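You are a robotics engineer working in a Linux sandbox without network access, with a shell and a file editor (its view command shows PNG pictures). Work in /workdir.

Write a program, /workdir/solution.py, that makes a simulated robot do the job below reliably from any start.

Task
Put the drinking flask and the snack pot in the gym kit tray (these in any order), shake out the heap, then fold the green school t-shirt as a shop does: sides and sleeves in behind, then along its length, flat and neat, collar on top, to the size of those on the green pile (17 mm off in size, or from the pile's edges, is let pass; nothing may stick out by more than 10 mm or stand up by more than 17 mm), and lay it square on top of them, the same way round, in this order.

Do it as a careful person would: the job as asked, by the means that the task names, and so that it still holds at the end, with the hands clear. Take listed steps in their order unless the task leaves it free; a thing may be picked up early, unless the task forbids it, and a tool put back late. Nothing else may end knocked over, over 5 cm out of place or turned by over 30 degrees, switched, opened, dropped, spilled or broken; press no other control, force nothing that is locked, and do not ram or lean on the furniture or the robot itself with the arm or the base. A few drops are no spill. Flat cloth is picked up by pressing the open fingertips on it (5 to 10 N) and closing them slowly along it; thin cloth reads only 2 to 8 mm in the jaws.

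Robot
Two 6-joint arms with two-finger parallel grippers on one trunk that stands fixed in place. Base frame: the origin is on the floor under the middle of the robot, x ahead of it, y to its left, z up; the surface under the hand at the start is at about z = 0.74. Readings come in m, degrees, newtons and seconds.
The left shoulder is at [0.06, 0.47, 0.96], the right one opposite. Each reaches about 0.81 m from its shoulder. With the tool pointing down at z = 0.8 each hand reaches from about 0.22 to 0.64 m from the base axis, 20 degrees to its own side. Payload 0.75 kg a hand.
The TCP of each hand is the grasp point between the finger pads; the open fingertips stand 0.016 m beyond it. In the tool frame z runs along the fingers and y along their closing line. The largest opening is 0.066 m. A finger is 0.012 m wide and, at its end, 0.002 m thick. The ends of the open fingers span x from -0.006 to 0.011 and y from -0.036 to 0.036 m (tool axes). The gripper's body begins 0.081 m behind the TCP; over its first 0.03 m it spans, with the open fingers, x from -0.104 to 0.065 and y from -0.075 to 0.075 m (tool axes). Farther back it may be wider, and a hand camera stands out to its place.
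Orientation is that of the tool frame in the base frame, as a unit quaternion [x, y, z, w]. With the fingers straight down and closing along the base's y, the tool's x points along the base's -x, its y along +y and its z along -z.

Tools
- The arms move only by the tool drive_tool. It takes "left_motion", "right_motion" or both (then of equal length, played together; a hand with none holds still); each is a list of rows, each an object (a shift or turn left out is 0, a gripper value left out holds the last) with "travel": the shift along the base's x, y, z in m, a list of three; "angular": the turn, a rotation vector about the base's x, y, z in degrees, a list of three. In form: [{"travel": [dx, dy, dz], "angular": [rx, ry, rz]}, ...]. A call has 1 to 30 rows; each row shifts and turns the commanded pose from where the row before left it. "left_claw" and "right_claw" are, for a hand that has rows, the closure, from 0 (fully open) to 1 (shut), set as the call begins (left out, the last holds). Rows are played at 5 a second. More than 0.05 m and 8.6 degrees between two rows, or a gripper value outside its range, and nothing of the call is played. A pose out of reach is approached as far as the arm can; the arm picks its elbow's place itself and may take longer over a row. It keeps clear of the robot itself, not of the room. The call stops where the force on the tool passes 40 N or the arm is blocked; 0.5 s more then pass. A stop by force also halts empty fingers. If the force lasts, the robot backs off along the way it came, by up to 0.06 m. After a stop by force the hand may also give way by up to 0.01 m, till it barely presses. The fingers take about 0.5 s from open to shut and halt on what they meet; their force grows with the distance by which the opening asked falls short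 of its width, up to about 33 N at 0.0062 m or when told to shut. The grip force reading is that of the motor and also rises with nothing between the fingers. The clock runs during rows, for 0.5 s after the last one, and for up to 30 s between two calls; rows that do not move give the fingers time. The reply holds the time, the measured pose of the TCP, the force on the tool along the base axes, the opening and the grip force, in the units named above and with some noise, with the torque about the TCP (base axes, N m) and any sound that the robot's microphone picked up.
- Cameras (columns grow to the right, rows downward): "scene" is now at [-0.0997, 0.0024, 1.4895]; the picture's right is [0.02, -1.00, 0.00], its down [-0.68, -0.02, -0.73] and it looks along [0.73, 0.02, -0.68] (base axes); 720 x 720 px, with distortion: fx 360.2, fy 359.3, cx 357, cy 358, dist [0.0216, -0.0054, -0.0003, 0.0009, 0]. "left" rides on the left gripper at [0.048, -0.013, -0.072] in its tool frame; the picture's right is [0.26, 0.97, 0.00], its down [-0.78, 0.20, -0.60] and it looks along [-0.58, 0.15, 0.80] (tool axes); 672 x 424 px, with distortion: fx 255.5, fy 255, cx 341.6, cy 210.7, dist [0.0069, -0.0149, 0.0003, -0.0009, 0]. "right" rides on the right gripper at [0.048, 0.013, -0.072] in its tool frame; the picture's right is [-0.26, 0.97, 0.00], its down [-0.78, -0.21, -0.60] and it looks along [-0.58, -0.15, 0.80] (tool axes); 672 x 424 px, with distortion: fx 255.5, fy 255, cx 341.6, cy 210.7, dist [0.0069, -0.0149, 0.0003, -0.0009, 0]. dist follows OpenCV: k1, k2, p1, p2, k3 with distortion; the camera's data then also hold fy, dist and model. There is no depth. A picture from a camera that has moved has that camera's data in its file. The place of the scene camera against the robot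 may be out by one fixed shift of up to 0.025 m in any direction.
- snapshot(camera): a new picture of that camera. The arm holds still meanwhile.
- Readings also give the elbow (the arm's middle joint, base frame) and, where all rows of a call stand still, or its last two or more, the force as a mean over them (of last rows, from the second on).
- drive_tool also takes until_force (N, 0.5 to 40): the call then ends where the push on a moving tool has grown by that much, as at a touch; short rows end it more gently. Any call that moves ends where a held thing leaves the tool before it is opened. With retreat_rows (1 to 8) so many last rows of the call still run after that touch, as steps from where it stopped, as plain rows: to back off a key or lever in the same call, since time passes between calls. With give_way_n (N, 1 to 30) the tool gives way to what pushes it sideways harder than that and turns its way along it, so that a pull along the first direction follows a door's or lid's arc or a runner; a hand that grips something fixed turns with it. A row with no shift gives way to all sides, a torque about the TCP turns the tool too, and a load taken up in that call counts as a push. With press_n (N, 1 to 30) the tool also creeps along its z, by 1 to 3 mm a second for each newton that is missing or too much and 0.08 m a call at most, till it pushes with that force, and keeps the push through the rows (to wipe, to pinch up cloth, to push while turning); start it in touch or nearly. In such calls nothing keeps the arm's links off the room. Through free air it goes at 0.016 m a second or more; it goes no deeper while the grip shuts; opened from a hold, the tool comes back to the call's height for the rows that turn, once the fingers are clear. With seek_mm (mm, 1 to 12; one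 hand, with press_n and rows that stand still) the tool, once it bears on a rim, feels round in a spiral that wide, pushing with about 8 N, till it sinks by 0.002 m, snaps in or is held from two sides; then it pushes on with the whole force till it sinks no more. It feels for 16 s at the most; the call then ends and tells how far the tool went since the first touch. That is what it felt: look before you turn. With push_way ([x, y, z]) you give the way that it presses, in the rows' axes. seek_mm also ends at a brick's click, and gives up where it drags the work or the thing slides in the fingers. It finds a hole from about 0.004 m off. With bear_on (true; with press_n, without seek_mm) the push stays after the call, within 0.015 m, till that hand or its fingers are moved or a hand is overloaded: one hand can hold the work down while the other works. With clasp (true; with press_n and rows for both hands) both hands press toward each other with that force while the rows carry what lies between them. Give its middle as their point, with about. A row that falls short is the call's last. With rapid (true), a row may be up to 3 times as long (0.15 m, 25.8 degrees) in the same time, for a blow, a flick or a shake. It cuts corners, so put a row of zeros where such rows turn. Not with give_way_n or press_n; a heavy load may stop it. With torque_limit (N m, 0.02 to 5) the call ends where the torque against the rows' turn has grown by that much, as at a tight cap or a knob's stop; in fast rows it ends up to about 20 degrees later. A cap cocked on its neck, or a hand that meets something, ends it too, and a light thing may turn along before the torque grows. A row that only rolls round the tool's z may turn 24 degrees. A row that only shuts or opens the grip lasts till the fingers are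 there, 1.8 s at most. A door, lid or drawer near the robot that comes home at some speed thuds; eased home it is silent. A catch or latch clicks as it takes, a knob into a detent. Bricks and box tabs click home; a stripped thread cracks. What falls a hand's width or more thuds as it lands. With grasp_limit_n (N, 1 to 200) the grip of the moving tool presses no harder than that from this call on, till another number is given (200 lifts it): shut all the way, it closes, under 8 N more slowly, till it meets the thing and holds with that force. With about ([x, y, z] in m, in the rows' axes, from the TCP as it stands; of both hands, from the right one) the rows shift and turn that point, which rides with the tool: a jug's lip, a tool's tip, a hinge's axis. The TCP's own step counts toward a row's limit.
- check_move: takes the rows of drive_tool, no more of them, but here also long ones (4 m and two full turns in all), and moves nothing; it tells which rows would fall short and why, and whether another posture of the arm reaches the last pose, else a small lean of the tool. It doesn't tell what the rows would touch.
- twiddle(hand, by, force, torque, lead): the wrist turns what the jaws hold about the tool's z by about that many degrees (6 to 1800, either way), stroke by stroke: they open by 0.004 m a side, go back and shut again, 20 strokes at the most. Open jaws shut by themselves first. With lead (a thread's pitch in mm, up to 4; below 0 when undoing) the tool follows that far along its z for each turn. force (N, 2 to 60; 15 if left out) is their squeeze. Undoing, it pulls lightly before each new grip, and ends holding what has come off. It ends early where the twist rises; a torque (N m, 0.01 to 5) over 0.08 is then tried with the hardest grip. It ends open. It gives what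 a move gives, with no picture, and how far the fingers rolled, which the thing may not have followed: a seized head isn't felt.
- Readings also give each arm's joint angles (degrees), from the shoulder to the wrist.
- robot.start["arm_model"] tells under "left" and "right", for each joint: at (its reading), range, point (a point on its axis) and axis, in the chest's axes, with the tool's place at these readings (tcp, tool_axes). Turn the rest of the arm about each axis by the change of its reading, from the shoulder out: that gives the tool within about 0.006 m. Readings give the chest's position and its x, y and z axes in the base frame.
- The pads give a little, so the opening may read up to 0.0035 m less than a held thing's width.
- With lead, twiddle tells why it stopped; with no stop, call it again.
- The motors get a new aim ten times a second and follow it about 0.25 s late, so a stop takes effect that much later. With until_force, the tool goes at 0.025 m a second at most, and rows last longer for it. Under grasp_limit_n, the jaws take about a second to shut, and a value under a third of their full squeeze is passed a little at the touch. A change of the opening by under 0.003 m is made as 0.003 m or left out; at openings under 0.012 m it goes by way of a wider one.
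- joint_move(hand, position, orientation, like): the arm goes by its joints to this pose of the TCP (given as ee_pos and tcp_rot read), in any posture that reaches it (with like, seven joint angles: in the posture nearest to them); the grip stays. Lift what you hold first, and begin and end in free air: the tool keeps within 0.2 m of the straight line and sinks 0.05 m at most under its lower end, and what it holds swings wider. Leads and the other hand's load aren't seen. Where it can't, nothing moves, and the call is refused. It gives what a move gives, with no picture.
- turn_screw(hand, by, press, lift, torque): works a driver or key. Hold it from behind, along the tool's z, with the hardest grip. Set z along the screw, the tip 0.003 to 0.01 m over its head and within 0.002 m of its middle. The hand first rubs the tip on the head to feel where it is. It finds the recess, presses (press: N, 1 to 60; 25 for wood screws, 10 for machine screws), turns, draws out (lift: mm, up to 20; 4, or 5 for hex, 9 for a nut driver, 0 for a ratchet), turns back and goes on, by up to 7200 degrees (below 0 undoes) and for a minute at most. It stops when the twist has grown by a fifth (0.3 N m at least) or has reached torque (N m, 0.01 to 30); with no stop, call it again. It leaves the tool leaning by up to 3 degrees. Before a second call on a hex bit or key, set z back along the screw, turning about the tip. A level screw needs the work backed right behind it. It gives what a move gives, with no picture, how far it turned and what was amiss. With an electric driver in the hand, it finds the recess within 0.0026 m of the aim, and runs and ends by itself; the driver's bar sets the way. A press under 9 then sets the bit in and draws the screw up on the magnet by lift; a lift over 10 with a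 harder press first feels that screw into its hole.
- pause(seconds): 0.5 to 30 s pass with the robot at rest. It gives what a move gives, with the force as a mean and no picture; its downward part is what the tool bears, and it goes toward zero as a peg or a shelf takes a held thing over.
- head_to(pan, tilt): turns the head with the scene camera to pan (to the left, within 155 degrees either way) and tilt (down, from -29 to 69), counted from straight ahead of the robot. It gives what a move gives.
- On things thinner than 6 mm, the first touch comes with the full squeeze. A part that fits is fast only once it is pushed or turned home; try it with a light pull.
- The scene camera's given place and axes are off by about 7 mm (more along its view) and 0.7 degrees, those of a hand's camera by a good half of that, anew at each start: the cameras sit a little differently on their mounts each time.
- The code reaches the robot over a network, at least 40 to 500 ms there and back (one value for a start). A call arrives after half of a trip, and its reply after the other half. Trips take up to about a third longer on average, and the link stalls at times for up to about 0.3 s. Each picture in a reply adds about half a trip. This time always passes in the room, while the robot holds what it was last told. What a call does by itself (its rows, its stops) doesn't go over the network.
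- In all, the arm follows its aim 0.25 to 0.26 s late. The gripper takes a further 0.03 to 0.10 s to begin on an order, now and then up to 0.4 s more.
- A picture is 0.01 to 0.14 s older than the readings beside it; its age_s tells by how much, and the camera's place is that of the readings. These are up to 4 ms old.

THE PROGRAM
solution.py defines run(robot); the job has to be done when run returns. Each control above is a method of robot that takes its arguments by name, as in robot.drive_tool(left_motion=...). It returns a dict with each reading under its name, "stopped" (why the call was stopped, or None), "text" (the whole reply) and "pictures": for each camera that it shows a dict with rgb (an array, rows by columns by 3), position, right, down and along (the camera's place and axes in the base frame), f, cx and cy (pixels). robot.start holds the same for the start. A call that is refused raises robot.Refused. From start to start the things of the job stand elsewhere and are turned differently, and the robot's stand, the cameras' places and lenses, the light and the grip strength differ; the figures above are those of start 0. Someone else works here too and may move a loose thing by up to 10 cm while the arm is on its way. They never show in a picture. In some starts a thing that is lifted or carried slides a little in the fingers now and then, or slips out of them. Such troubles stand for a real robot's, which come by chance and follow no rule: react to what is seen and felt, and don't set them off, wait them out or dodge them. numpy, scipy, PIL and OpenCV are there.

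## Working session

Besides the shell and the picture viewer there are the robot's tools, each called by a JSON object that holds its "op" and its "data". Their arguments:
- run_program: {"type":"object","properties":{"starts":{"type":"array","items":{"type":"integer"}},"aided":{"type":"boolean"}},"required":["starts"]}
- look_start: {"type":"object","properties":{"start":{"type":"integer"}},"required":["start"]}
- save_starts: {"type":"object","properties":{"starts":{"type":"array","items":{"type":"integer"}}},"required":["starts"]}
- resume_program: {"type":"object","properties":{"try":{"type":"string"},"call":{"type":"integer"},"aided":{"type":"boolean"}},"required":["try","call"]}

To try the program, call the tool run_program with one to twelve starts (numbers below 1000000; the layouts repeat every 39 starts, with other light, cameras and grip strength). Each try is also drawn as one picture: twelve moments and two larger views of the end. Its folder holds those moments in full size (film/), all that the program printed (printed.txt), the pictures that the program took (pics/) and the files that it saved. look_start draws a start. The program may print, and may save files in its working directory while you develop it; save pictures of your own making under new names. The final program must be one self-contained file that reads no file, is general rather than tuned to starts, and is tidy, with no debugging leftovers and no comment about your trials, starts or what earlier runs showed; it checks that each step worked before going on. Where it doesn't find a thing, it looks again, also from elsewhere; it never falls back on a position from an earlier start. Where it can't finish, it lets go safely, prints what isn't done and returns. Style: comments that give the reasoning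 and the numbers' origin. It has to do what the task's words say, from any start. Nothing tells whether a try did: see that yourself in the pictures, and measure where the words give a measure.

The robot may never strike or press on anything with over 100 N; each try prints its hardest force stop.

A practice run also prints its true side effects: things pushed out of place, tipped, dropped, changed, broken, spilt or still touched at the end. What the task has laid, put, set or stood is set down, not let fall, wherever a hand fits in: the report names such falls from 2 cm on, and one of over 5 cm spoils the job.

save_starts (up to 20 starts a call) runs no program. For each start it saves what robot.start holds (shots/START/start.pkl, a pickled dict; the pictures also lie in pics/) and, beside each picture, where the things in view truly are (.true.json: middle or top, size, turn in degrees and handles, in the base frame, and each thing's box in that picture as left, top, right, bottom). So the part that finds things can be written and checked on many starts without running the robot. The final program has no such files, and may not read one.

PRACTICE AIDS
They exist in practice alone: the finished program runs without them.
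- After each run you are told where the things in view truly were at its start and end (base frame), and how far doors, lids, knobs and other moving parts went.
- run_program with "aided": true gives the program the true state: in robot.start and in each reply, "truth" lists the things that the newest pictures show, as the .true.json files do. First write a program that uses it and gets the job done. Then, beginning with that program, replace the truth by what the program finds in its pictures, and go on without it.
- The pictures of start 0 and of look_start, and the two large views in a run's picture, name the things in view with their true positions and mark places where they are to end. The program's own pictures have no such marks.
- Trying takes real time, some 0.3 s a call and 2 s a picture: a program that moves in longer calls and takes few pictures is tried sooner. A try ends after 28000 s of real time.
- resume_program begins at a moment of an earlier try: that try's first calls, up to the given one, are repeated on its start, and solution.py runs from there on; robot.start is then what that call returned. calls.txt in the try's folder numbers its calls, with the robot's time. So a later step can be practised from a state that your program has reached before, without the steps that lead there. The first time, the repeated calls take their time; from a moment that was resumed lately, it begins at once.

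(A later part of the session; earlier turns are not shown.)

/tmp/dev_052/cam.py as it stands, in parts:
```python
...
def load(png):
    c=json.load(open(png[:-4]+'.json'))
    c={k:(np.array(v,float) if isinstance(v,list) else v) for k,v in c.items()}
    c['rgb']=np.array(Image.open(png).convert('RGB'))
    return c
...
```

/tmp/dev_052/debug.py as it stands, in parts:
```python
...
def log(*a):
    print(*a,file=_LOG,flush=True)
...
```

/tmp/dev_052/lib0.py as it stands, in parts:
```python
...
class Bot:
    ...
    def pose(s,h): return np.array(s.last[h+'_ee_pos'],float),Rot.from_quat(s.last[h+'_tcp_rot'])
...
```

```bash
cd /workdir/dev; diff /tmp/dev_051/fold.py fold.py | head -120; diff /tmp/dev_051/handle.py handle.py; diff /tmp/dev_051/unfold.py unfold.py; cat /tmp/t/fl2.py; cat /tmp/t/flats.py
```

```text
7,8c7,8
< # The widths wanted, from hem to collar. The hem must not show beside the chest, which spreads by 5 mm.
< TAPER = np.linspace(PACKET_WIDE - 0.023, PACKET_WIDE - 0.005, 7)
---
> # The widths wanted, from hem to collar. The hem must not show beside the chest, which spreads by 1 cm.
> TAPER = np.linspace(PACKET_WIDE - 0.023, PACKET_WIDE - 0.011, 7)
15c15,16
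<     towards the robot, as its lower end sticks out the way the fingers lean and would else land in a pleat."""
---
>     towards the robot, as its lower end sticks out the way the fingers lean and would else land in a pleat.
>     The face that the robot sees lands underneath. Returns whether that is the front."""
19c20,21
<     paths = abreast(hang_taut(bench, -0.095, yaws), LAY_FAR, yaws)
---
>     ys, facing = hang_taut(bench, -0.095, yaws)
>     paths = abreast(ys, LAY_FAR, yaws)
25a28
>     return facing
34c37
<         lay_by_side(bench, collar_hand)
---
>         face_down = lay_by_side(bench, collar_hand)
41d43
<         face_down = len(cloth.print) < 60       # the print fills 1400 cells, but a sleeve may hide most of it
147,149c149,151
<     """The shoulders go over onto the hem like a page, which leaves the chest on top and all else under it."""
<     take_hold(bench, grips, 0.05)
<     yaw, half = wrap(pose[2] - 180), np.linalg.norm(grips["left"][0] - grips["right"][0]) / 2 - 0.011
---
>     """The shoulders go over onto the hem, which leaves the chest on top and all else under it."""
>     take_hold(bench, grips, 0.056)
>     yaw, half = wrap(pose[2] - 180), np.linalg.norm(grips["left"][0] - grips["right"][0]) / 2 - 0.015
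151c153
<     def follow(frame, stations, speed):
---
>     def follow(frame, stations, speed, **options):
154c156
<                              for ahead, height, lean, swing in stations] for hand in HANDS}, speed=speed)
---
>                              for ahead, height, lean, swing in stations] for hand in HANDS}, speed=speed, **options)
156c158,159
<     # Drawn towards the robot first, the strip lies taut, and its hem well within reach.
---
>     # Drawn towards the robot first, the strip lies taut. The higher the hands, the nearer its hem comes,
>     # till the right one, whose wrist is bent the more, reaches past it.
158,167c161,174
<     follow(held, [(0, 0.02, 18, 135), (min(0.26 - held[0], 0), 0.06, 25, 130)], 0.1)
<     cloth = see_shirt(bench, 0.008)
<     drawn = cloth.rear(pose)
<     hem = np.r_[on_shirt(pose, (drawn, cloth.sides(pose, drawn + np.array([0.03, 0.06])).mean())), yaw]
<     log('HEM', np.round(hem, 3), 'half', round(half, 3))  #dbg
<     # The chest is the longer half by 5 cm, of which the neck and the cloth beyond the grips make up 2.
<     # The shoulders come down steeply, as they would drag the lower half along once they lay on it.
<     # Their last centimetre does just that, which smooths the chest.
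<     follow(hem, [(-0.3, 0.125, 35, 115), (-0.17, 0.16, 40, 90), (-0.055, 0.135, 46, 62), (-0.002, 0.07, 46, 45),
<                  (0.02, 0.03, 46, 40), (0.03, 0.025, 46, 38)], 0.22)
---
>     follow(held, [(0, 0.02, 18, 135)], 0.1)
>     for height in (0.1, 0.14, 0.18):
>         follow(held, [(min(0.255 - held[0], 0), height, 20 + 100 * height, 128)], 0.1)
>         cloth = see_shirt(bench, 0.008)
>         drawn = cloth.rear(pose)
>         hem = np.r_[on_shirt(pose, (drawn, cloth.sides(pose, drawn + np.array([0.03, 0.06])).mean())), yaw]
>         log('HEM', np.round(hem, 3), 'half', round(half, 3))  #dbg
>         if np.linalg.norm(on_shirt(hem, (0.03, -half)) - SHOULDER["right"][:2]) < 0.725:
>             break
>     # Rolled over low and briskly, the sleeves have neither room nor time to swing out from under the chest.
>     # The roll pushes the hem on by 2 cm, and the chest is to be the longer half by 6 cm, of which the neck
>     # and the cloth beyond the grips make up 4.
>     follow(hem, [(-0.3, (height + 0.1) / 2, 35, 115), (-0.2, 0.095, 40, 95), (-0.1, 0.09, 46, 70), (-0.022, 0.08, 46, 52),
>                  (0.018, 0.05, 46, 42), (0.037, 0.025, 46, 38)], 0.5, rapid=True)
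57c57,58
<     yaw)}. A hand that gets too little tries again: wider, harder and a little farther in."""
---
>     yaw)}. A wider opening takes a deeper bite. A hand that gets too little tries again: wider, harder and
>     farther in."""
61c62
<             spot = point + inwards * (INSET + 0.004 * attempt)
---
>             spot = point + inwards * (INSET + (opening - PINCH) / 3 + 0.006 * attempt)
126,132c127,140
< def see_sag(bench):
<     """How far the middle of the cloth's upper edge hangs below the hands."""
<     view = bench.look()
<     share, drop = np.meshgrid(np.linspace(0.3, 0.7, 50), np.arange(0, 0.22, 0.005))
<     sheet = bench.tip("right") + (bench.tip("left") - bench.tip("right")) * share[..., None] - UP * drop[..., None]
<     cloth = ndimage.uniform_filter(view.sample(likeness(view, bench.balance, *GREEN), sheet), 5) > 0.55
<     return np.percentile(cloth.argmax(0), 70) * 0.005
---
> def see_hanging(bench):
>     """How far the middle of the cloth's upper edge hangs below the hands, and whether its print shows."""
>     view, right = bench.look(), bench.tip("right")
>     green = likeness(view, bench.balance, *GREEN)
> 
>     def sheet(shares, drops):
>         share, drop = np.meshgrid(shares, drops)
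>         return right + (bench.tip("left") - right) * share[..., None] - UP * drop[..., None]
> 
>     cloth = ndimage.uniform_filter(view.sample(green, sheet(np.linspace(0.3, 0.7, 50), np.arange(0, 0.22, 0.005))), 5) > 0.55
>     whole = sheet(np.linspace(-0.1, 1.1, 200), np.arange(-0.05, 0.4, 0.002))
>     marks = printed(view.sample(green, whole), view.sample(view.rgb, whole)).sum()      # 1100 or more, or next to none
>     log('  marks', marks)  #dbg
>     return np.percentile(cloth.argmax(0), 70) * 0.005, marks > 400
137c145,146
<     by the slack that the sag of its upper edge shows. Returns the y of each hand."""
---
>     by the slack that the sag of its upper edge shows. Returns the y of each hand, and whether the
>     shirt's front faces the robot."""
142c151
<         sag, span = see_sag(bench), ys["left"] - right_y
---
>         (sag, facing), span = see_hanging(bench), ys["left"] - right_y
147c156
<     return ys
---
>     return ys, facing
57c57
<     paths = abreast(hang_taut(bench, -0.14), LAY_NEAR)
---
>     paths = abreast(hang_taut(bench, -0.14)[0], LAY_NEAR)
import numpy; numpy.set_printoptions(suppress=True,linewidth=220)
import sys,re,glob,os; sys.path.insert(0,'/workdir/dev')
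from off import *
ns=load('motion','camera','things','bench','stow','cloth'); ns['log']=lambda *a:0
globals().update({k:ns[k] for k in ns if not k.startswith('__')})
rows=[]
for d in sorted(sum((glob.glob('/workdir/runs/'+r+'_*') for r in sys.argv[1].split(',')),[])):
    L=open(d+'/log.txt').read().split('\n'); P={p['file']:p for p in pickle.load(open(d+'/pics.pkl','rb'))}
    idx=[i for i,l in enumerate(L) if l.startswith('FLAT')]
    for a,b in zip(idx,idx[1:]):
        if not(L[a].startswith('FLAT False') and L[b].startswith('FLAT True')) or any(l.startswith('TROUBLE') for l in L[a:b]): continue
        seg=L[a:b+1]; pics=[re.match(r'  pic (\S+)',l).group(1) for l in seg if l.startswith('  pic')]
        hang=pics[-2]; r=P[hang]['reply']; pa=eval(re.search(r'\[[^\]]*\]',L[a]).group(0)); 
        sag=[l for l in seg if l.startswith('SAG')]; edges=[float(l.split()[1]) for l in seg if l.startswith('  edge')]
        hem,col=('right','left') if pa[2]>0 else ('left','right')
        tips={h:np.array(r[h+'_ee_pos'])+Rotation.from_quat(r[h+'_tcp_rot']).apply(UP)*0.016 for h in HANDS}
        t=[t for t in P[hang]['truth'] if t['name']=='green school t-shirt'][0]; oc=np.array(t['own_corners'])
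        u=unit(tips[col]-tips[hem]); lowh=oc[np.argmin(oc[:2,2])]; lows=oc[2+np.argmin(oc[2:,2])]
        t2=[t for t in P[pics[-1]]['truth'] if t['name']=='green school t-shirt'][0]; o2=np.array(t2['own_corners']); h2=o2[np.argmax(o2[:2,0])]; s2=o2[2+np.argmax(o2[2:,0])]
        ast=float(L[b].split('astray')[1].split()[0]); prev=float(L[a].split('astray')[1].split()[0])
        print(d[-11:].ljust(12),col[0],'astray %.2f prev %.2f'%(ast,prev),'w hem %.1f col %.1f'%(r[hem+'_width']*1000,r[col+'_width']*1000),'span %.3f'%np.linalg.norm(tips[col]-tips[hem]),'nsag',len(sag),'edges',edges,
          'hang hem %.3f slv %.3f dist %.3f dx %.3f %.3f'%((lowh-tips[hem])@u,(lows-tips[hem])@u,np.linalg.norm(lowh-lows),lowh[0]-tips[hem][0],lows[0]-tips[hem][0]),'laid dist %.3f'%np.linalg.norm(h2-s2),'MISS' if any('MISSED' in l for l in seg) else '',hang[:3])
        rows.append((ast,d,hang))
rows.sort(); ims=[];Ls=[]
for ast,d,f in rows[:8]+rows[-12:]:
    ims.append(Image.open(d+'/pics/'+f).convert('RGB').crop((90,130,510,560))); Ls.append(d[-11:]+' %.2f'%ast)
mont(ims,5,'/tmp/p.png',Ls)
import numpy; numpy.set_printoptions(suppress=True,linewidth=200)
import sys,re,glob,os; sys.path.insert(0,'/workdir/dev')
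from off import *
ns=load('motion','camera','things','bench','stow','cloth'); ns['log']=lambda *a:0
globals().update({k:ns[k] for k in ns if not k.startswith('__')})
ims=[];Ls=[]
pat=sys.argv[3] if len(sys.argv)>3 else 'FLAT|STRIP'
for s in sys.argv[2].split(','):
    d=rundir(sys.argv[1],s); c=cal(d); last=None
    for line in open(d+'/log.txt'):
        m=re.match(r'  pic (\d+_scene.png)',line)
        if m: last=m.group(1)
        if re.match(pat,line):
            v=View(picture(f'{d}/pics/{last}'),c[0])
            g=np.stack(np.meshgrid(np.arange(0.76,0.2,-0.002),np.arange(0.46,-0.22,-0.002),indexing='ij'),-1)
            im=v.sample(v.rgb,np.dstack([g,np.full(g.shape[:2],TABLE+0.005)])).copy()
            m=re.match(r'FLAT \w+ \[([^\]]*)\]',line) or re.match(r'found [\d.]+ \[([^\]]*)\]',line)
            if m:
                pose=np.array([float(x) for x in m.group(1).replace(',',' ').split()]); p=on_shirt(pose,EDGE[::2])
                for x,y in p: cv2.circle(im,(int((0.46-y)/0.002),int((0.76-x)/0.002)),0,(255,0,0),-1)
            ims.append(Image.fromarray(im)); Ls.append(s+' '+last[:3]+' '+line[:10]+(' '+line.split('astray')[1][:5] if 'astray' in line else ''))
mont(ims,int(sys.argv[4]) if len(sys.argv)>4 else 5,'/tmp/p.png',Ls)
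```

```bash
cd /tmp/t; grep -n 'found\|clear\|AGAIN\|NEXT\|ONE\|strip' /workdir/runs/056_start58/log.txt | cut -c1-200 | tail -42; python3 flats.py 056 58 'found|strip' 6
```

```text
55:ONE [0.383 0.25 ]
64:strip [[0.349, 0.01]] [0.465]
83:found 0.0048 [ 7.07000e-01 -5.60000e-02  1.42372e+02] [[0.294, -0.209], [0.031, 0.133]]
84:clear 9
85:NEXT left shoulder [0.322 0.07 ]
180:ONE [ 0.265 -0.105]
189:strip [[0.341, 0.064], [0.655, 0.406]] [0.43  0.041]
208:found 0.0031 [  0.464   0.234 -58.845] [[0.051, 0.125], [0.393, -0.083]]
209:clear -36
210:AGAIN
213:ONE [0.34  0.154]
222:strip [[0.384, 0.059], [0.444, 0.035], [0.655, 0.406]] [0.407 0.398 0.042]
234:found 0.0076 [  0.487   0.205 -60.7  ] [[0.027, 0.115], [0.362, -0.074]]
235:clear -34
236:AGAIN
239:ONE [0.356 0.125]
248:strip [[0.385, 0.012], [0.656, 0.403]] [0.442 0.042]
260:found 0.0091 [  0.48    0.244 -62.455] [[0.028, 0.114], [0.4, -0.078]]
261:clear -38
262:AGAIN
265:ONE [0.349 0.172]
274:strip [[0.422, 0.02], [0.646, 0.403]] [0.415 0.038]
286:found 0.005 [  0.435   0.24  -60.424] [[0.078, 0.143], [0.416, -0.048]]
287:clear -47
288:AGAIN
291:ONE [0.309 0.192]
300:strip [[0.373, 0.026], [0.405, 0.266], [0.654, 0.407]] [0.435 0.24  0.047]
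331:found 0.0126 [  0.481   0.254 -54.597] [[0.032, 0.121], [0.393, -0.135]]
332:clear -24
333:AGAIN
336:ONE [0.364 0.165]
345:strip [[0.378, 0.054], [0.654, 0.403]] [0.41  0.045]
357:found 0.0102 [  0.467   0.223 -50.545] [[0.069, 0.109], [0.364, -0.128]]
358:clear -23
359:AGAIN
362:ONE [ 0.346 -0.019]
371:strip [[0.396, -0.02], [0.652, 0.402]] [0.465 0.041]
383:found 0.0009 [ 0.28   0.075 -1.375] [[0.31, 0.223], [0.322, -0.215]]
384:NEXT left hem [0.291 0.238]
```

View /tmp/p.png

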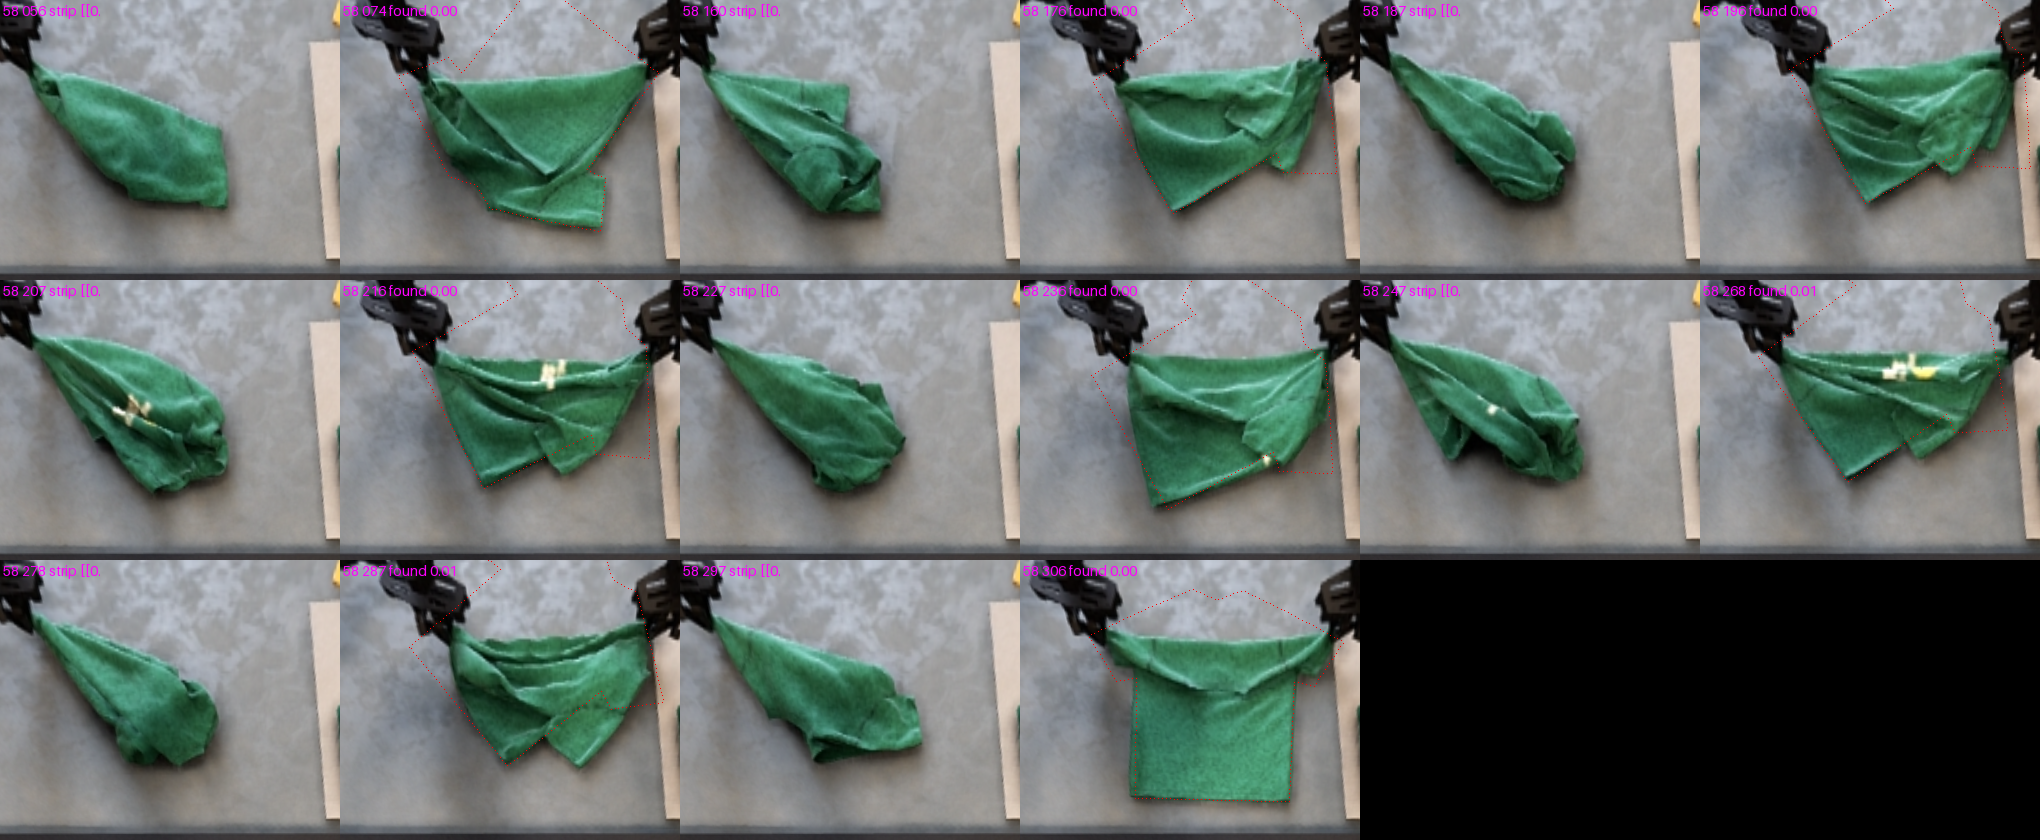

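```bash
cd /workdir/runs; grep -n -A9 '^HEM' 056_start52/log.txt | cut -c1-230 | tail -14; cat /tmp/t/edges.py; cd /tmp/t; python3 edges.py 056
```

```text
378:HEM [0.608 0.045 4.965] half 0.078
379-[3840|455.4] fold_length  L [0.246 0.089 0.877] e=[-2  3 -3] l=33 F=[ 5 -8 -4] w=3.0 R [ 0.255 -0.07   0.874] e=[-7 -1 -6] l=33 F=[ 3  8 -5] w=2.4
380-  pic 288_scene.png [[0.57, 0.03, 0.757], [0.58, 0.013, 0.765], [0.296, -0.003, 0.826], [0.268, -0.035, 0.846]] [0.222, 0.009, 0.877] open 0.44 top 0.893
381:HEM [0.582 0.044 4.965] half 0.078
382-[3877|458.0] fold_length  L [0.605 0.128 0.763] e=[-7  4 -2] l=40 F=[-11   5   3] w=3.0 R [ 0.616 -0.03   0.761] e=[-10   1  -4] l=46 F=[-12  -8   4] w=2.4
383-[3889|459.2] grip         L [0.606 0.129 0.761] e=[-6  4 -2] l=40 F=[-11   6   5] w=15.9 R [ 0.617 -0.031  0.76 ] e=[-9  0 -3] l=46 F=[-8 -3  4] w=16.2
384-[3909|462.7] wipe_off     L [0.33  0.399 0.962] e=[ 0 -1  2] l=1 F=[ 8 -2  0] w=15.9 R [ 0.328 -0.417  0.963] e=[-2  3  3] l=1 F=[8 3 1] w=16.2
385-  pic 292_scene.png [[0.624, 0.034, 0.756], [0.633, 0.011, 0.753], [0.549, 0.0, 0.75], [0.53, 0.03, 0.745]] [0.643, 0.05, 0.744] open 0.28 top 0.779
386-  sun 0.82
387-PACKET [0.435 0.045 0.487] 0.213 [0.188 0.192 0.194 0.194 0.196 0.198 0.196] sun [-0.114  0.015] 1126 bulge 0.0015
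388-  pic 293_scene.png [[0.624, 0.034, 0.756], [0.633, 0.011, 0.753], [0.549, 0.0, 0.75], [0.53, 0.03, 0.745]] [0.643, 0.05, 0.744] open 0.28 top 0.779
389-  locate pile [ 0.367 -0.306  2.129] q=0.60 err [-5.  9.]
390-  pic 294_scene.png [[0.624, 0.034, 0.756], [0.633, 0.011, 0.753], [0.549, 0.0, 0.75], [0.53, 0.03, 0.745]] [0.643, 0.05, 0.744] open 0.28 top 0.779
"""edges.py RUN [starts]: true errors of the laid shirt in the frames of both pile shirts (mm, + = beyond the pile's edge)"""
import sys,glob,pickle,numpy as np,math
np.set_printoptions(suppress=True,linewidth=170)
for d in sorted(glob.glob('/workdir/runs/%03d_start*'%int(sys.argv[1]))):
    try: T=pickle.load(open(d+'/pics.pkl','rb'))[-1]['truth']
    except Exception: continue
    s=[t for t in T if t['name']=='green school t-shirt']; P=sorted([t for t in T if t['name']=='folded green t-shirt'],key=lambda t:-t['centre'][2])
    if not s or s[0]['centre'][2]<0.785 or not P: continue
    s=s[0]; o=d.split('start')[1].ljust(4)
    for p in P:
        a=math.radians(p['yaw']+90); R=np.array([[math.cos(a),-math.sin(a)],[math.sin(a),math.cos(a)]]); f=lambda q:(np.array(q)[...,:2]-p['centre'][:2])@R*1000
        c=f(s['corners']); n=f(s['neck']); near=c[c[:,0]<0]; far=c[c[:,0]>0]; near=near[np.argsort(-near[:,1])]; far=far[np.argsort(-far[:,1])]
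        o+=' near %3.0f %3.0f neck+16 %3.0f left %3.0f %3.0f right %3.0f %3.0f'%(*(-near[:,0]-114.5),n[0]+16-114.5,near[0,1]-94.5,far[0,1]-94.5,-near[1,1]-94.5,-far[1,1]-94.5)
        if p is P[0]: o+=' sh %3.0f %3.0f L %3.0f W %3.0f top %2.0f own %3.0f |'%(*far[:,0],n[0]+16-near[:,0].min(),np.ptp(c[:,1]),(s['top_z']-0.788)*1000,np.abs(f(s['own_corners'])[:,1]).max())
    print(o)
30   near -18  -6 neck+16   5 left  -4  -2 right -10   9 sh  87  93 L 228 W 196 top 29 own  39 | near  -3   3 neck+16  -7 left  -4   4 right  -9   3
32   near   2  -4 neck+16   4 left  -9   3 right  -1   4 sh  92  92 L 235 W 196 top 28 own  39 | near  19   9 neck+16 -11 left  -4  12 right  -6  -5
34   near -16 -12 neck+16   0 left -10  -6 right   1  12 sh  84  84 L 217 W 195 top 33 own  53 | near  -4  -4 neck+16 -10 left  -6   1 right  -3   5
47   near   6 -10 neck+16   3 left -11   5 right   5   4 sh  86  81 L 239 W 199 top 33 own  74 | near  17  -8 neck+16  -4 left -16  11 right   8  -2
49   near -17 -32 neck+16   6 left -16   3 right  -3 -16 sh  88 108 L 218 W 189 top 35 own  67 | near   1 -11 neck+16 -13 left -14   1 right  -4 -14
50   near  -8 -16 neck+16   6 left -22  -5 right  -5   8 sh  97  94 L 228 W 192 top 30 own  42 | near   6  -5 neck+16  -6 left -12   8 right -14  -5
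52   near -27 -26 neck+16   6 left  -5   6 right  -5  -6 sh  93 107 L 209 W 190 top 35 own  47 | near -19 -21 neck+16  -1 left  -0  14 right -10 -14
54   near -11   8 neck+16 -18 left -10 -25 right  -8  16 sh  81  65 L 218 W 196 top 33 own  48 | near   1  16 neck+16 -28 left -10 -21 right  -8  14
64   near  -8  -9 neck+16   8 left -14  12 right  -6  -4 sh  78 105 L 230 W 198 top 33 own  50 | near   8   8 neck+16  -8 left -12  14 right  -8  -6
```

```bash
cd /tmp/t; cat > len2.py <<'E'
import re,glob,sys,pickle,math,numpy as np
np.set_printoptions(suppress=True,linewidth=200)
for d in sorted(sum((glob.glob('/workdir/runs/'+r+'_*') for r in sys.argv[1].split(',')),[])):
    L=open(d+'/log.txt').read().split('\n')
    try: P={p['file']:p for p in pickle.load(open(d+'/pics.pkl','rb'))}
    except Exception: continue
    hs=[i for i,l in enumerate(L) if l.startswith('HEM')]
    for i in hs:
        if not L[i+1].startswith('[') or 'fold_length' not in L[i+1] or L[i+3].startswith('HEM'): continue
        num=lambda s:np.array([float(x) for x in s.split()])
        hem=num(re.search(r'\[([^\]]*)\]',L[i]).group(1))
        g=[num(re.search(r' %s \[([^\]]*)\]'%h,L[i+1]).group(1)) for h in 'LR']; w=re.findall(r'w=([\d.]+)',L[i+1]); gm=(g[0]+g[1])[:2]/2
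        pk=[j for j in range(i,len(L)) if L[j].startswith('PACKET')]
        if not pk: continue
        j=pk[0]; m=re.match(r'PACKET \[([^\]]*)\] ([\d.]+)',L[j]); pose=num(m.group(1)); ml=float(m.group(2))
        pic=[re.match(r'  pic (\S+)',l).group(1) for l in L[i:j] if l.startswith('  pic')][-1]
        t=[t for t in P[pic]['truth'] if t['name']=='green school t-shirt'][0]
        u=np.array([math.cos(math.radians(pose[2])),math.sin(math.radians(pose[2]))]); f=lambda q:(np.array(q)[...,:2]-pose[:2])@u*1000
        T=list(P.values())[-1]['truth']; s=[x for x in T if x['name']=='green school t-shirt']
        fin=''
        if s and s[0]['centre'][2]>0.785:
            s=s[0]; c=np.array(s['corners'])[:,0]; fin='final L %.0f hem %s'%((s['neck'][0]+0.016-c.min())*1000,np.round((np.array(s['own_corners'])[:2,0]-s['neck'][0]-0.016)*1000))
        sun=re.search(r'sun \[([^\]]*)\]',L[j])
        print(d[-11:],'hemx %.3f'%hem[0],'grip-hem %.0f'%((gm-hem[:2])@u*1000),'grip-crease %.0f'%f(gm),'meas %.0f'%(ml*1000),'true neck %.0f'%(f(t['neck'])+16),'rear',np.round(np.sort(f(t['corners']))[:2]),'hem',np.round(f(t['own_corners'])[:2]),'w',w,'sun',sun and sun.group(1),fin)
E
python3 len2.py 056,052,051
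```

```text
051_start16 hemx 0.630 grip-hem 23 grip-crease 187 meas 219 true neck 242 rear [ 9. 18.] hem [195. 178.] w ['3.7', '3.2'] sun -0.108 -0.007 final L 235 hem [-35. -57.]
051_start23 hemx 0.626 grip-hem 21 grip-crease 192 meas 232 true neck 248 rear [10. 16.] hem [190. 170.] w ['3.0', '3.6'] sun -0.105 -0.003 final L 215 hem [-37. -55.]
051_start24 hemx 0.638 grip-hem 23 grip-crease 191 meas 221 true neck 238 rear [ 4. 10.] hem [174. 173.] w ['2.9', '2.6'] sun -0.1   -0.008 final L 244 hem [-60. -50.]
051_start25 hemx 0.625 grip-hem 19 grip-crease 185 meas 228 true neck 247 rear [ 9. 12.] hem [174. 169.] w ['3.1', '3.5'] sun -0.105 -0.017 
051_start26 hemx 0.649 grip-hem 21 grip-crease 203 meas 225 true neck 242 rear [2. 6.] hem [174. 184.] w ['2.9', '3.3'] sun -0.112  0.007 
051_start26 hemx 0.640 grip-hem 22 grip-crease 195 meas 225 true neck 242 rear [2. 6.] hem [174. 184.] w ['2.9', '2.9'] sun -0.112  0.007 
051_start27 hemx 0.639 grip-hem 26 grip-crease 196 meas 226 true neck 242 rear [ 5. 16.] hem [176. 174.] w ['3.0', '3.2'] sun -0.104 -0.006 final L 234 hem [-52. -55.]
051_start28 hemx 0.635 grip-hem 20 grip-crease 194 meas 227 true neck 244 rear [13. 25.] hem [187. 172.] w ['2.5', '3.2'] sun -0.113 -0.015 final L 247 hem [-39. -65.]
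051_start29 hemx 0.635 grip-hem 23 grip-crease 189 meas 205 true neck 233 rear [10. 11.] hem [183. 178.] w ['2.2', '3.2'] sun -0.099 -0.011 final L 231 hem [-45. -48.]
051_start40 hemx 0.640 grip-hem 26 grip-crease 197 meas 225 true neck 247 rear [10. 17.] hem [182. 177.] w ['3.8', '3.8'] sun -0.095  0.    final L 224 hem [-54. -54.]
/051_start7 hemx 0.638 grip-hem 23 grip-crease 196 meas 223 true neck 239 rear [ 7. 15.] hem [185. 189.] w ['3.0', '3.0'] sun -0.102  0.001 final L 235 hem [-50. -46.]
052_start31 hemx 0.613 grip-hem 23 grip-crease 197 meas 231 true neck 247 rear [11. 14.] hem [188. 176.] w ['3.0', '3.3'] sun -0.107 -0.008 final L 230 hem [-44. -56.]
052_start36 hemx 0.597 grip-hem 19 grip-crease 177 meas 232 true neck 246 rear [-1. 12.] hem [150. 153.] w ['3.5', '3.9'] sun -0.114 -0.015 final L 238 hem [-76. -71.]
052_start38 hemx 0.615 grip-hem 24 grip-crease 193 meas 222 true neck 244 rear [ 3. 14.] hem [181. 160.] w ['2.2', '3.4'] sun -0.101 -0.008 final L 229 hem [-60. -71.]
052_start41 hemx 0.596 grip-hem 22 grip-crease 199 meas 220 true neck 238 rear [ 7. 13.] hem [185. 171.] w ['2.3', '3.8'] sun -0.102 -0.008 final L 221 hem [-37. -58.]
052_start45 hemx 0.590 grip-hem 22 grip-crease 193 meas 220 true neck 234 rear [3. 6.] hem [184. 167.] w ['3.7', '3.4'] sun -0.111 -0.008 final L 226 hem [-37. -57.]
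052_start47 hemx 0.606 grip-hem 18 grip-crease 189 meas 223 true neck 244 rear [ 9. 16.] hem [173. 179.] w ['3.0', '5.0'] sun -0.108  0.005 final L 235 hem [-66. -56.]
052_start48 hemx 0.597 grip-hem 26 grip-crease 197 meas 220 true neck 237 rear [ 8. 11.] hem [181. 181.] w ['3.8', '4.1'] sun -0.093 -0.002 final L 227 hem [-54. -52.]
052_start58 hemx 0.601 grip-hem 16 grip-crease 179 meas 232 true neck 246 rear [ 6. 21.] hem [187. 166.] w ['3.4', '1.5'] sun -0.116 -0.005 
052_start64 hemx 0.607 grip-hem 18 grip-crease 185 meas 231 true neck 247 rear [ 1. 18.] hem [181. 162.] w ['3.4', '4.2'] sun -0.112 -0.007 
056_start30 hemx 0.601 grip-hem 28 grip-crease 178 meas 216 true neck 235 rear [ 9. 12.] hem [200. 180.] w ['3.2', '2.6'] sun -0.107 -0.013 final L 230 hem [-21. -44.]
056_start32 hemx 0.591 grip-hem 34 grip-crease 187 meas 226 true neck 245 rear [ 4. 12.] hem [178. 177.] w ['3.3', '3.6'] sun -0.104  0.006 final L 236 hem [-59. -65.]
056_start34 hemx 0.598 grip-hem 33 grip-crease 178 meas 211 true neck 233 rear [ 6. 21.] hem [195. 191.] w ['3.8', '1.6'] sun -0.098 -0.008 final L 219 hem [-23. -33.]
056_start47 hemx 0.585 grip-hem 27 grip-crease 190 meas 229 true neck 252 rear [10. 21.] hem [174. 191.] w ['3.4', '3.4'] sun -0.107  0.011 final L 240 hem [-73. -51.]
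056_start49 hemx 0.616 grip-hem 27 grip-crease 178 meas 219 true neck 224 rear [ 5. 11.] hem [186. 183.] w ['2.6', '3.6'] sun -0.11  -0.004 final L 213 hem [-28. -32.]
056_start50 hemx 0.613 grip-hem 26 grip-crease 188 meas 218 true neck 236 rear [ 6. 10.] hem [176. 177.] w ['2.8', '4.2'] sun -0.108  0.001 final L 227 hem [-48. -47.]
056_start52 hemx 0.582 grip-hem 29 grip-crease 176 meas 213 true neck 224 rear [3. 7.] hem [189. 198.] w ['3.0', '2.4'] sun -0.114  0.015 final L 215 hem [-20. -21.]
056_start54 hemx 0.592 grip-hem 29 grip-crease 186 meas 212 true neck 229 rear [ 5. 20.] hem [183. 193.] w ['3.4', '3.6'] sun -0.098  0.007 final L 218 hem [-34. -28.]
056_start64 hemx 0.604 grip-hem 26 grip-crease 181 meas 227 true neck 246 rear [ 4. 15.] hem [183. 177.] w ['3.8', '3.4'] sun -0.109 -0.012 final L 230 hem [-55. -63.]
```

```bash
cd /workdir/runs; for s in 54 49 34 30 47; do echo == $s; awk '/^END below/{p=1} p&&!/  pic|  sun|locate/{print} /^CHECK/{p=0}' 056_start$s/log.txt | cut -c1-200 | grep -v '\] park\|LAID'; done
```

```text
== 54
END below [ 0.357 -0.209  4.004] goal [ 0.357 -0.205  4.004] end [ 0.289 -0.215  2.4  ] half 0.07 skew -0.1
[2021|236.2] lay_on_pile  L [ 0.304 -0.15   0.8  ] e=[ -8  -1 -12] l=28 F=[ 10 -24  -3] w=5.8 R [ 0.316 -0.284  0.81 ] e=[-1  5 -2] l=22 F=[ 7  8 -4] w=6.7
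STEER -0.0225 0.0118 -2.9 held [ 0.07  -0.004]
[2051|237.4] lay_on_pile  L [ 0.278 -0.135  0.805] e=[-14  -2 -12] l=29 F=[  8 -24  -4] w=5.8 R [ 0.289 -0.273  0.807] e=[-2  6  0] l=22 F=[ 7 10 -3] w=6.7
STEER 0.004 -0.0016 -2.2 held [ 0.069 -0.005]
[2072|238.3] lay_on_pile  L [ 0.278 -0.135  0.805] e=[-19  -4 -12] l=29 F=[  2 -11  -4] w=5.8 R [ 0.289 -0.273  0.807] e=[-2  6  2] l=23 F=[ 6 10 -1] w=6.7
STEER 0.0053 -0.0019 -2.3 held [ 0.068 -0.005]
[2092|239.2] lay_on_pile  L [ 0.28  -0.133  0.806] e=[-21  -5 -11] l=29 F=[-1 -8 -3] w=5.8 R [ 0.289 -0.272  0.806] e=[-1  6  3] l=23 F=[4 9 1] w=6.7
STEER 0.004 -0.0027 -1.4 held [ 0.068 -0.004]
[2118|240.5] grip         L [ 0.299 -0.124  0.805] e=[ -3   4 -11] l=28 F=[ 2 -5 -2] w=21.8 R [ 0.292 -0.28   0.804] e=[ 2 -2  2] l=23 F=[-2  0  3] w=21.6
[2137|242.2] lay_on_pile  L [ 0.27  -0.099  0.872] e=[ -6   6 -23] l=27 F=[ 0 -2 -6] w=21.8 R [ 0.264 -0.307  0.878] e=[-2 -2 -4] l=22 F=[ 1  0 -5] w=21.6
[2142|246.2] lay_on_pile  L [0.376 0.099 0.862] e=[-4 -1 -8] l=34 F=[ 9 -8 -5] w=66.0 R [ 0.33  -0.518  0.958] e=[ 0  2 -2] l=1 F=[-5  1 -3] w=66.0
CHECK print 1214 [-0.009 -0.014] -10.9 beyond [-0.03  -0.017 -0.016  0.008]
== 49
END below [ 0.376 -0.204  2.055] goal [ 0.376 -0.211  2.055] end [ 0.308 -0.211  2.821] half 0.074 skew 2.3
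[1912|224.2] lay_on_pile  L [ 0.324 -0.135  0.798] e=[ -6   6 -14] l=28 F=[ 11 -20  -3] w=7.2 R [ 0.336 -0.284  0.808] e=[ 0  5 -4] l=22 F=[ 8  5 -3] w=4.3
STEER -0.0182 -0.0023 -2.0 held [ 0.064 -0.004]
[1939|225.5] lay_on_pile  L [ 0.307 -0.136  0.803] e=[ -7   6 -16] l=28 F=[ 10 -20  -3] w=7.2 R [ 0.316 -0.285  0.805] e=[ 0  3 -3] l=22 F=[ 7  5 -3] w=4.3
STEER 0.0014 0.0003 -0.4 held [ 0.063 -0.004]
[1963|226.8] grip         L [ 0.307 -0.135  0.801] e=[ -7   7 -16] l=28 F=[ 4 -7  0] w=22.1 R [ 0.315 -0.287  0.804] e=[-1  1 -4] l=22 F=[7 2 0] w=22.1
[1979|228.6] lay_on_pile  L [ 0.281 -0.112  0.874] e=[ -7   7 -23] l=27 F=[ 0 -1 -6] w=22.1 R [ 0.291 -0.313  0.883] e=[-2  1 -5] l=22 F=[ 0  1 -6] w=22.1
[1984|232.7] lay_on_pile  L [0.375 0.103 0.862] e=[-5  3 -8] l=34 F=[ 8 -7 -4] w=66.0 R [ 0.329 -0.517  0.958] e=[-1  3 -2] l=0 F=[-6  1 -3] w=66.0
CHECK print 1346 [ 0.001 -0.   ] 6.4 beyond [-0.012 -0.016 -0.006  0.004]
== 34
END below [ 0.361 -0.216  1.925] goal [ 0.362 -0.228  1.925] end [ 0.293 -0.224 -0.99 ] half 0.077 skew -1.4
[2665|333.7] lay_on_pile  L [ 0.325 -0.149  0.806] e=[ 5  3 -6] l=29 F=[ 10 -22   1] w=4.9 R [ 0.315 -0.303  0.815] e=[-2  3  3] l=22 F=[ 8  8 -4] w=4.6
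STEER -0.0207 0.0047 2.6 held [ 0.063 -0.002]
[2700|335.5] lay_on_pile  L [ 0.304 -0.147  0.807] e=[ 8  4 -5] l=30 F=[ 11 -22   2] w=4.9 R [ 0.297 -0.302  0.806] e=[-2  3  4] l=22 F=[ 7  7 -2] w=4.6
STEER 0.0007 0.001 1.3 held [ 0.061 -0.002]
[2742|337.2] grip         L [ 0.301 -0.143  0.802] e=[ 6  8 -9] l=28 F=[  6 -12   2] w=21.9 R [ 0.298 -0.305  0.806] e=[-1  0  5] l=22 F=[3 2 1] w=21.6
[2781|339.2] lay_on_pile  L [ 0.275 -0.116  0.863] e=[  4  10 -28] l=27 F=[ 2 -2 -4] w=21.9 R [ 0.27  -0.331  0.882] e=[-4 -2  1] l=22 F=[ 0  0 -6] w=21.6
[2785|343.4] lay_on_pile  L [0.384 0.108 0.859] e=[  4   8 -11] l=34 F=[ 9 -7 -5] w=65.9 R [ 0.327 -0.519  0.962] e=[-3  1  2] l=1 F=[-6  2 -4] w=65.9
CHECK print 1249 [0.003 0.001] -3.2 beyond [-0.023 -0.018 -0.012 -0.003]
== 30
END below [ 0.349 -0.209  4.395] goal [ 0.35  -0.224  4.395] end [ 0.281 -0.219  3.02 ] half 0.076 skew 0.1
[2124|236.5] lay_on_pile  L [ 0.304 -0.144  0.803] e=[ 1  3 -9] l=29 F=[ 10 -21   1] w=4.2 R [ 0.306 -0.295  0.814] e=[-5  2  2] l=22 F=[ 7  5 -4] w=7.0
STEER -0.0162 -0.0002 2.3 held [ 0.061 -0.004]
[2147|237.7] lay_on_pile  L [ 0.285 -0.148  0.804] e=[  2   3 -10] l=29 F=[ 10 -20  -1] w=4.2 R [ 0.292 -0.299  0.806] e=[-5  2  3] l=22 F=[ 8  5 -4] w=7.0
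STEER -0.0003 -0.0007 0.4 held [ 0.061 -0.003]
[2171|239.1] grip         L [ 0.282 -0.146  0.8  ] e=[ -1   5 -13] l=28 F=[  6 -12  -1] w=22.4 R [ 0.292 -0.302  0.805] e=[-6  0  3] l=22 F=[ 5  2 -2] w=22.1
[2192|241.4] lay_on_pile  L [ 0.253 -0.12   0.867] e=[ -4   8 -26] l=27 F=[ 0  0 -7] w=22.4 R [ 0.266 -0.329  0.882] e=[-8 -2  0] l=22 F=[ 1  0 -6] w=22.1
[2197|245.4] lay_on_pile  L [0.377 0.102 0.859] e=[ -3   2 -11] l=35 F=[ 9 -8 -5] w=65.9 R [ 0.324 -0.518  0.962] e=[-6  2  2] l=1 F=[-6  1 -4] w=65.6
CHECK print 1355 [0.003 0.007] -3.2 beyond [-0.016 -0.01  -0.016  0.003]
== 47
END below [ 0.371 -0.219 -1.97 ] goal [ 0.371 -0.21  -1.97 ] end [ 0.302 -0.222 -2.291] half 0.078 skew 1.2
[2563|324.4] lay_on_pile  L [ 0.324 -0.147  0.795] e=[ -6   3 -17] l=28 F=[ 12 -25  -3] w=6.4 R [ 0.318 -0.303  0.812] e=[-6  3  0] l=22 F=[ 8  7 -5] w=5.6
STEER -0.0283 -0.0052 -0.1 held [0.078 0.022]
[2611|326.7] lay_on_pile  L [ 0.295 -0.149  0.802] e=[ -7   5 -20] l=28 F=[ 11 -24  -4] w=6.2 R [ 0.291 -0.306  0.806] e=[-4  4  1] l=22 F=[ 8  6 -4] w=5.6
STEER -0.0005 -0.0022 -0.9 held [0.078 0.022]
[2645|328.8] grip         L [ 0.298 -0.146  0.801] e=[ -4   8 -20] l=27 F=[ 1 -4 -3] w=22.2 R [ 0.293 -0.31   0.806] e=[-3  1  2] l=22 F=[5 1 0] w=21.6
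[2660|330.9] lay_on_pile  L [ 0.278 -0.119  0.875] e=[  0   9 -26] l=27 F=[ 0  0 -6] w=22.2 R [ 0.263 -0.334  0.883] e=[-7  0 -1] l=22 F=[-1  0 -6] w=21.6
[2664|335.0] lay_on_pile  L [0.379 0.104 0.86 ] e=[ -1   4 -10] l=34 F=[ 8 -8 -4] w=65.9 R [ 0.326 -0.517  0.96 ] e=[-4  3  0] l=1 F=[-6  1 -3] w=65.6
CHECK print 1312 [0.    0.005] 2.9 beyond [-0.022 -0.014 -0.011  0.002]
```

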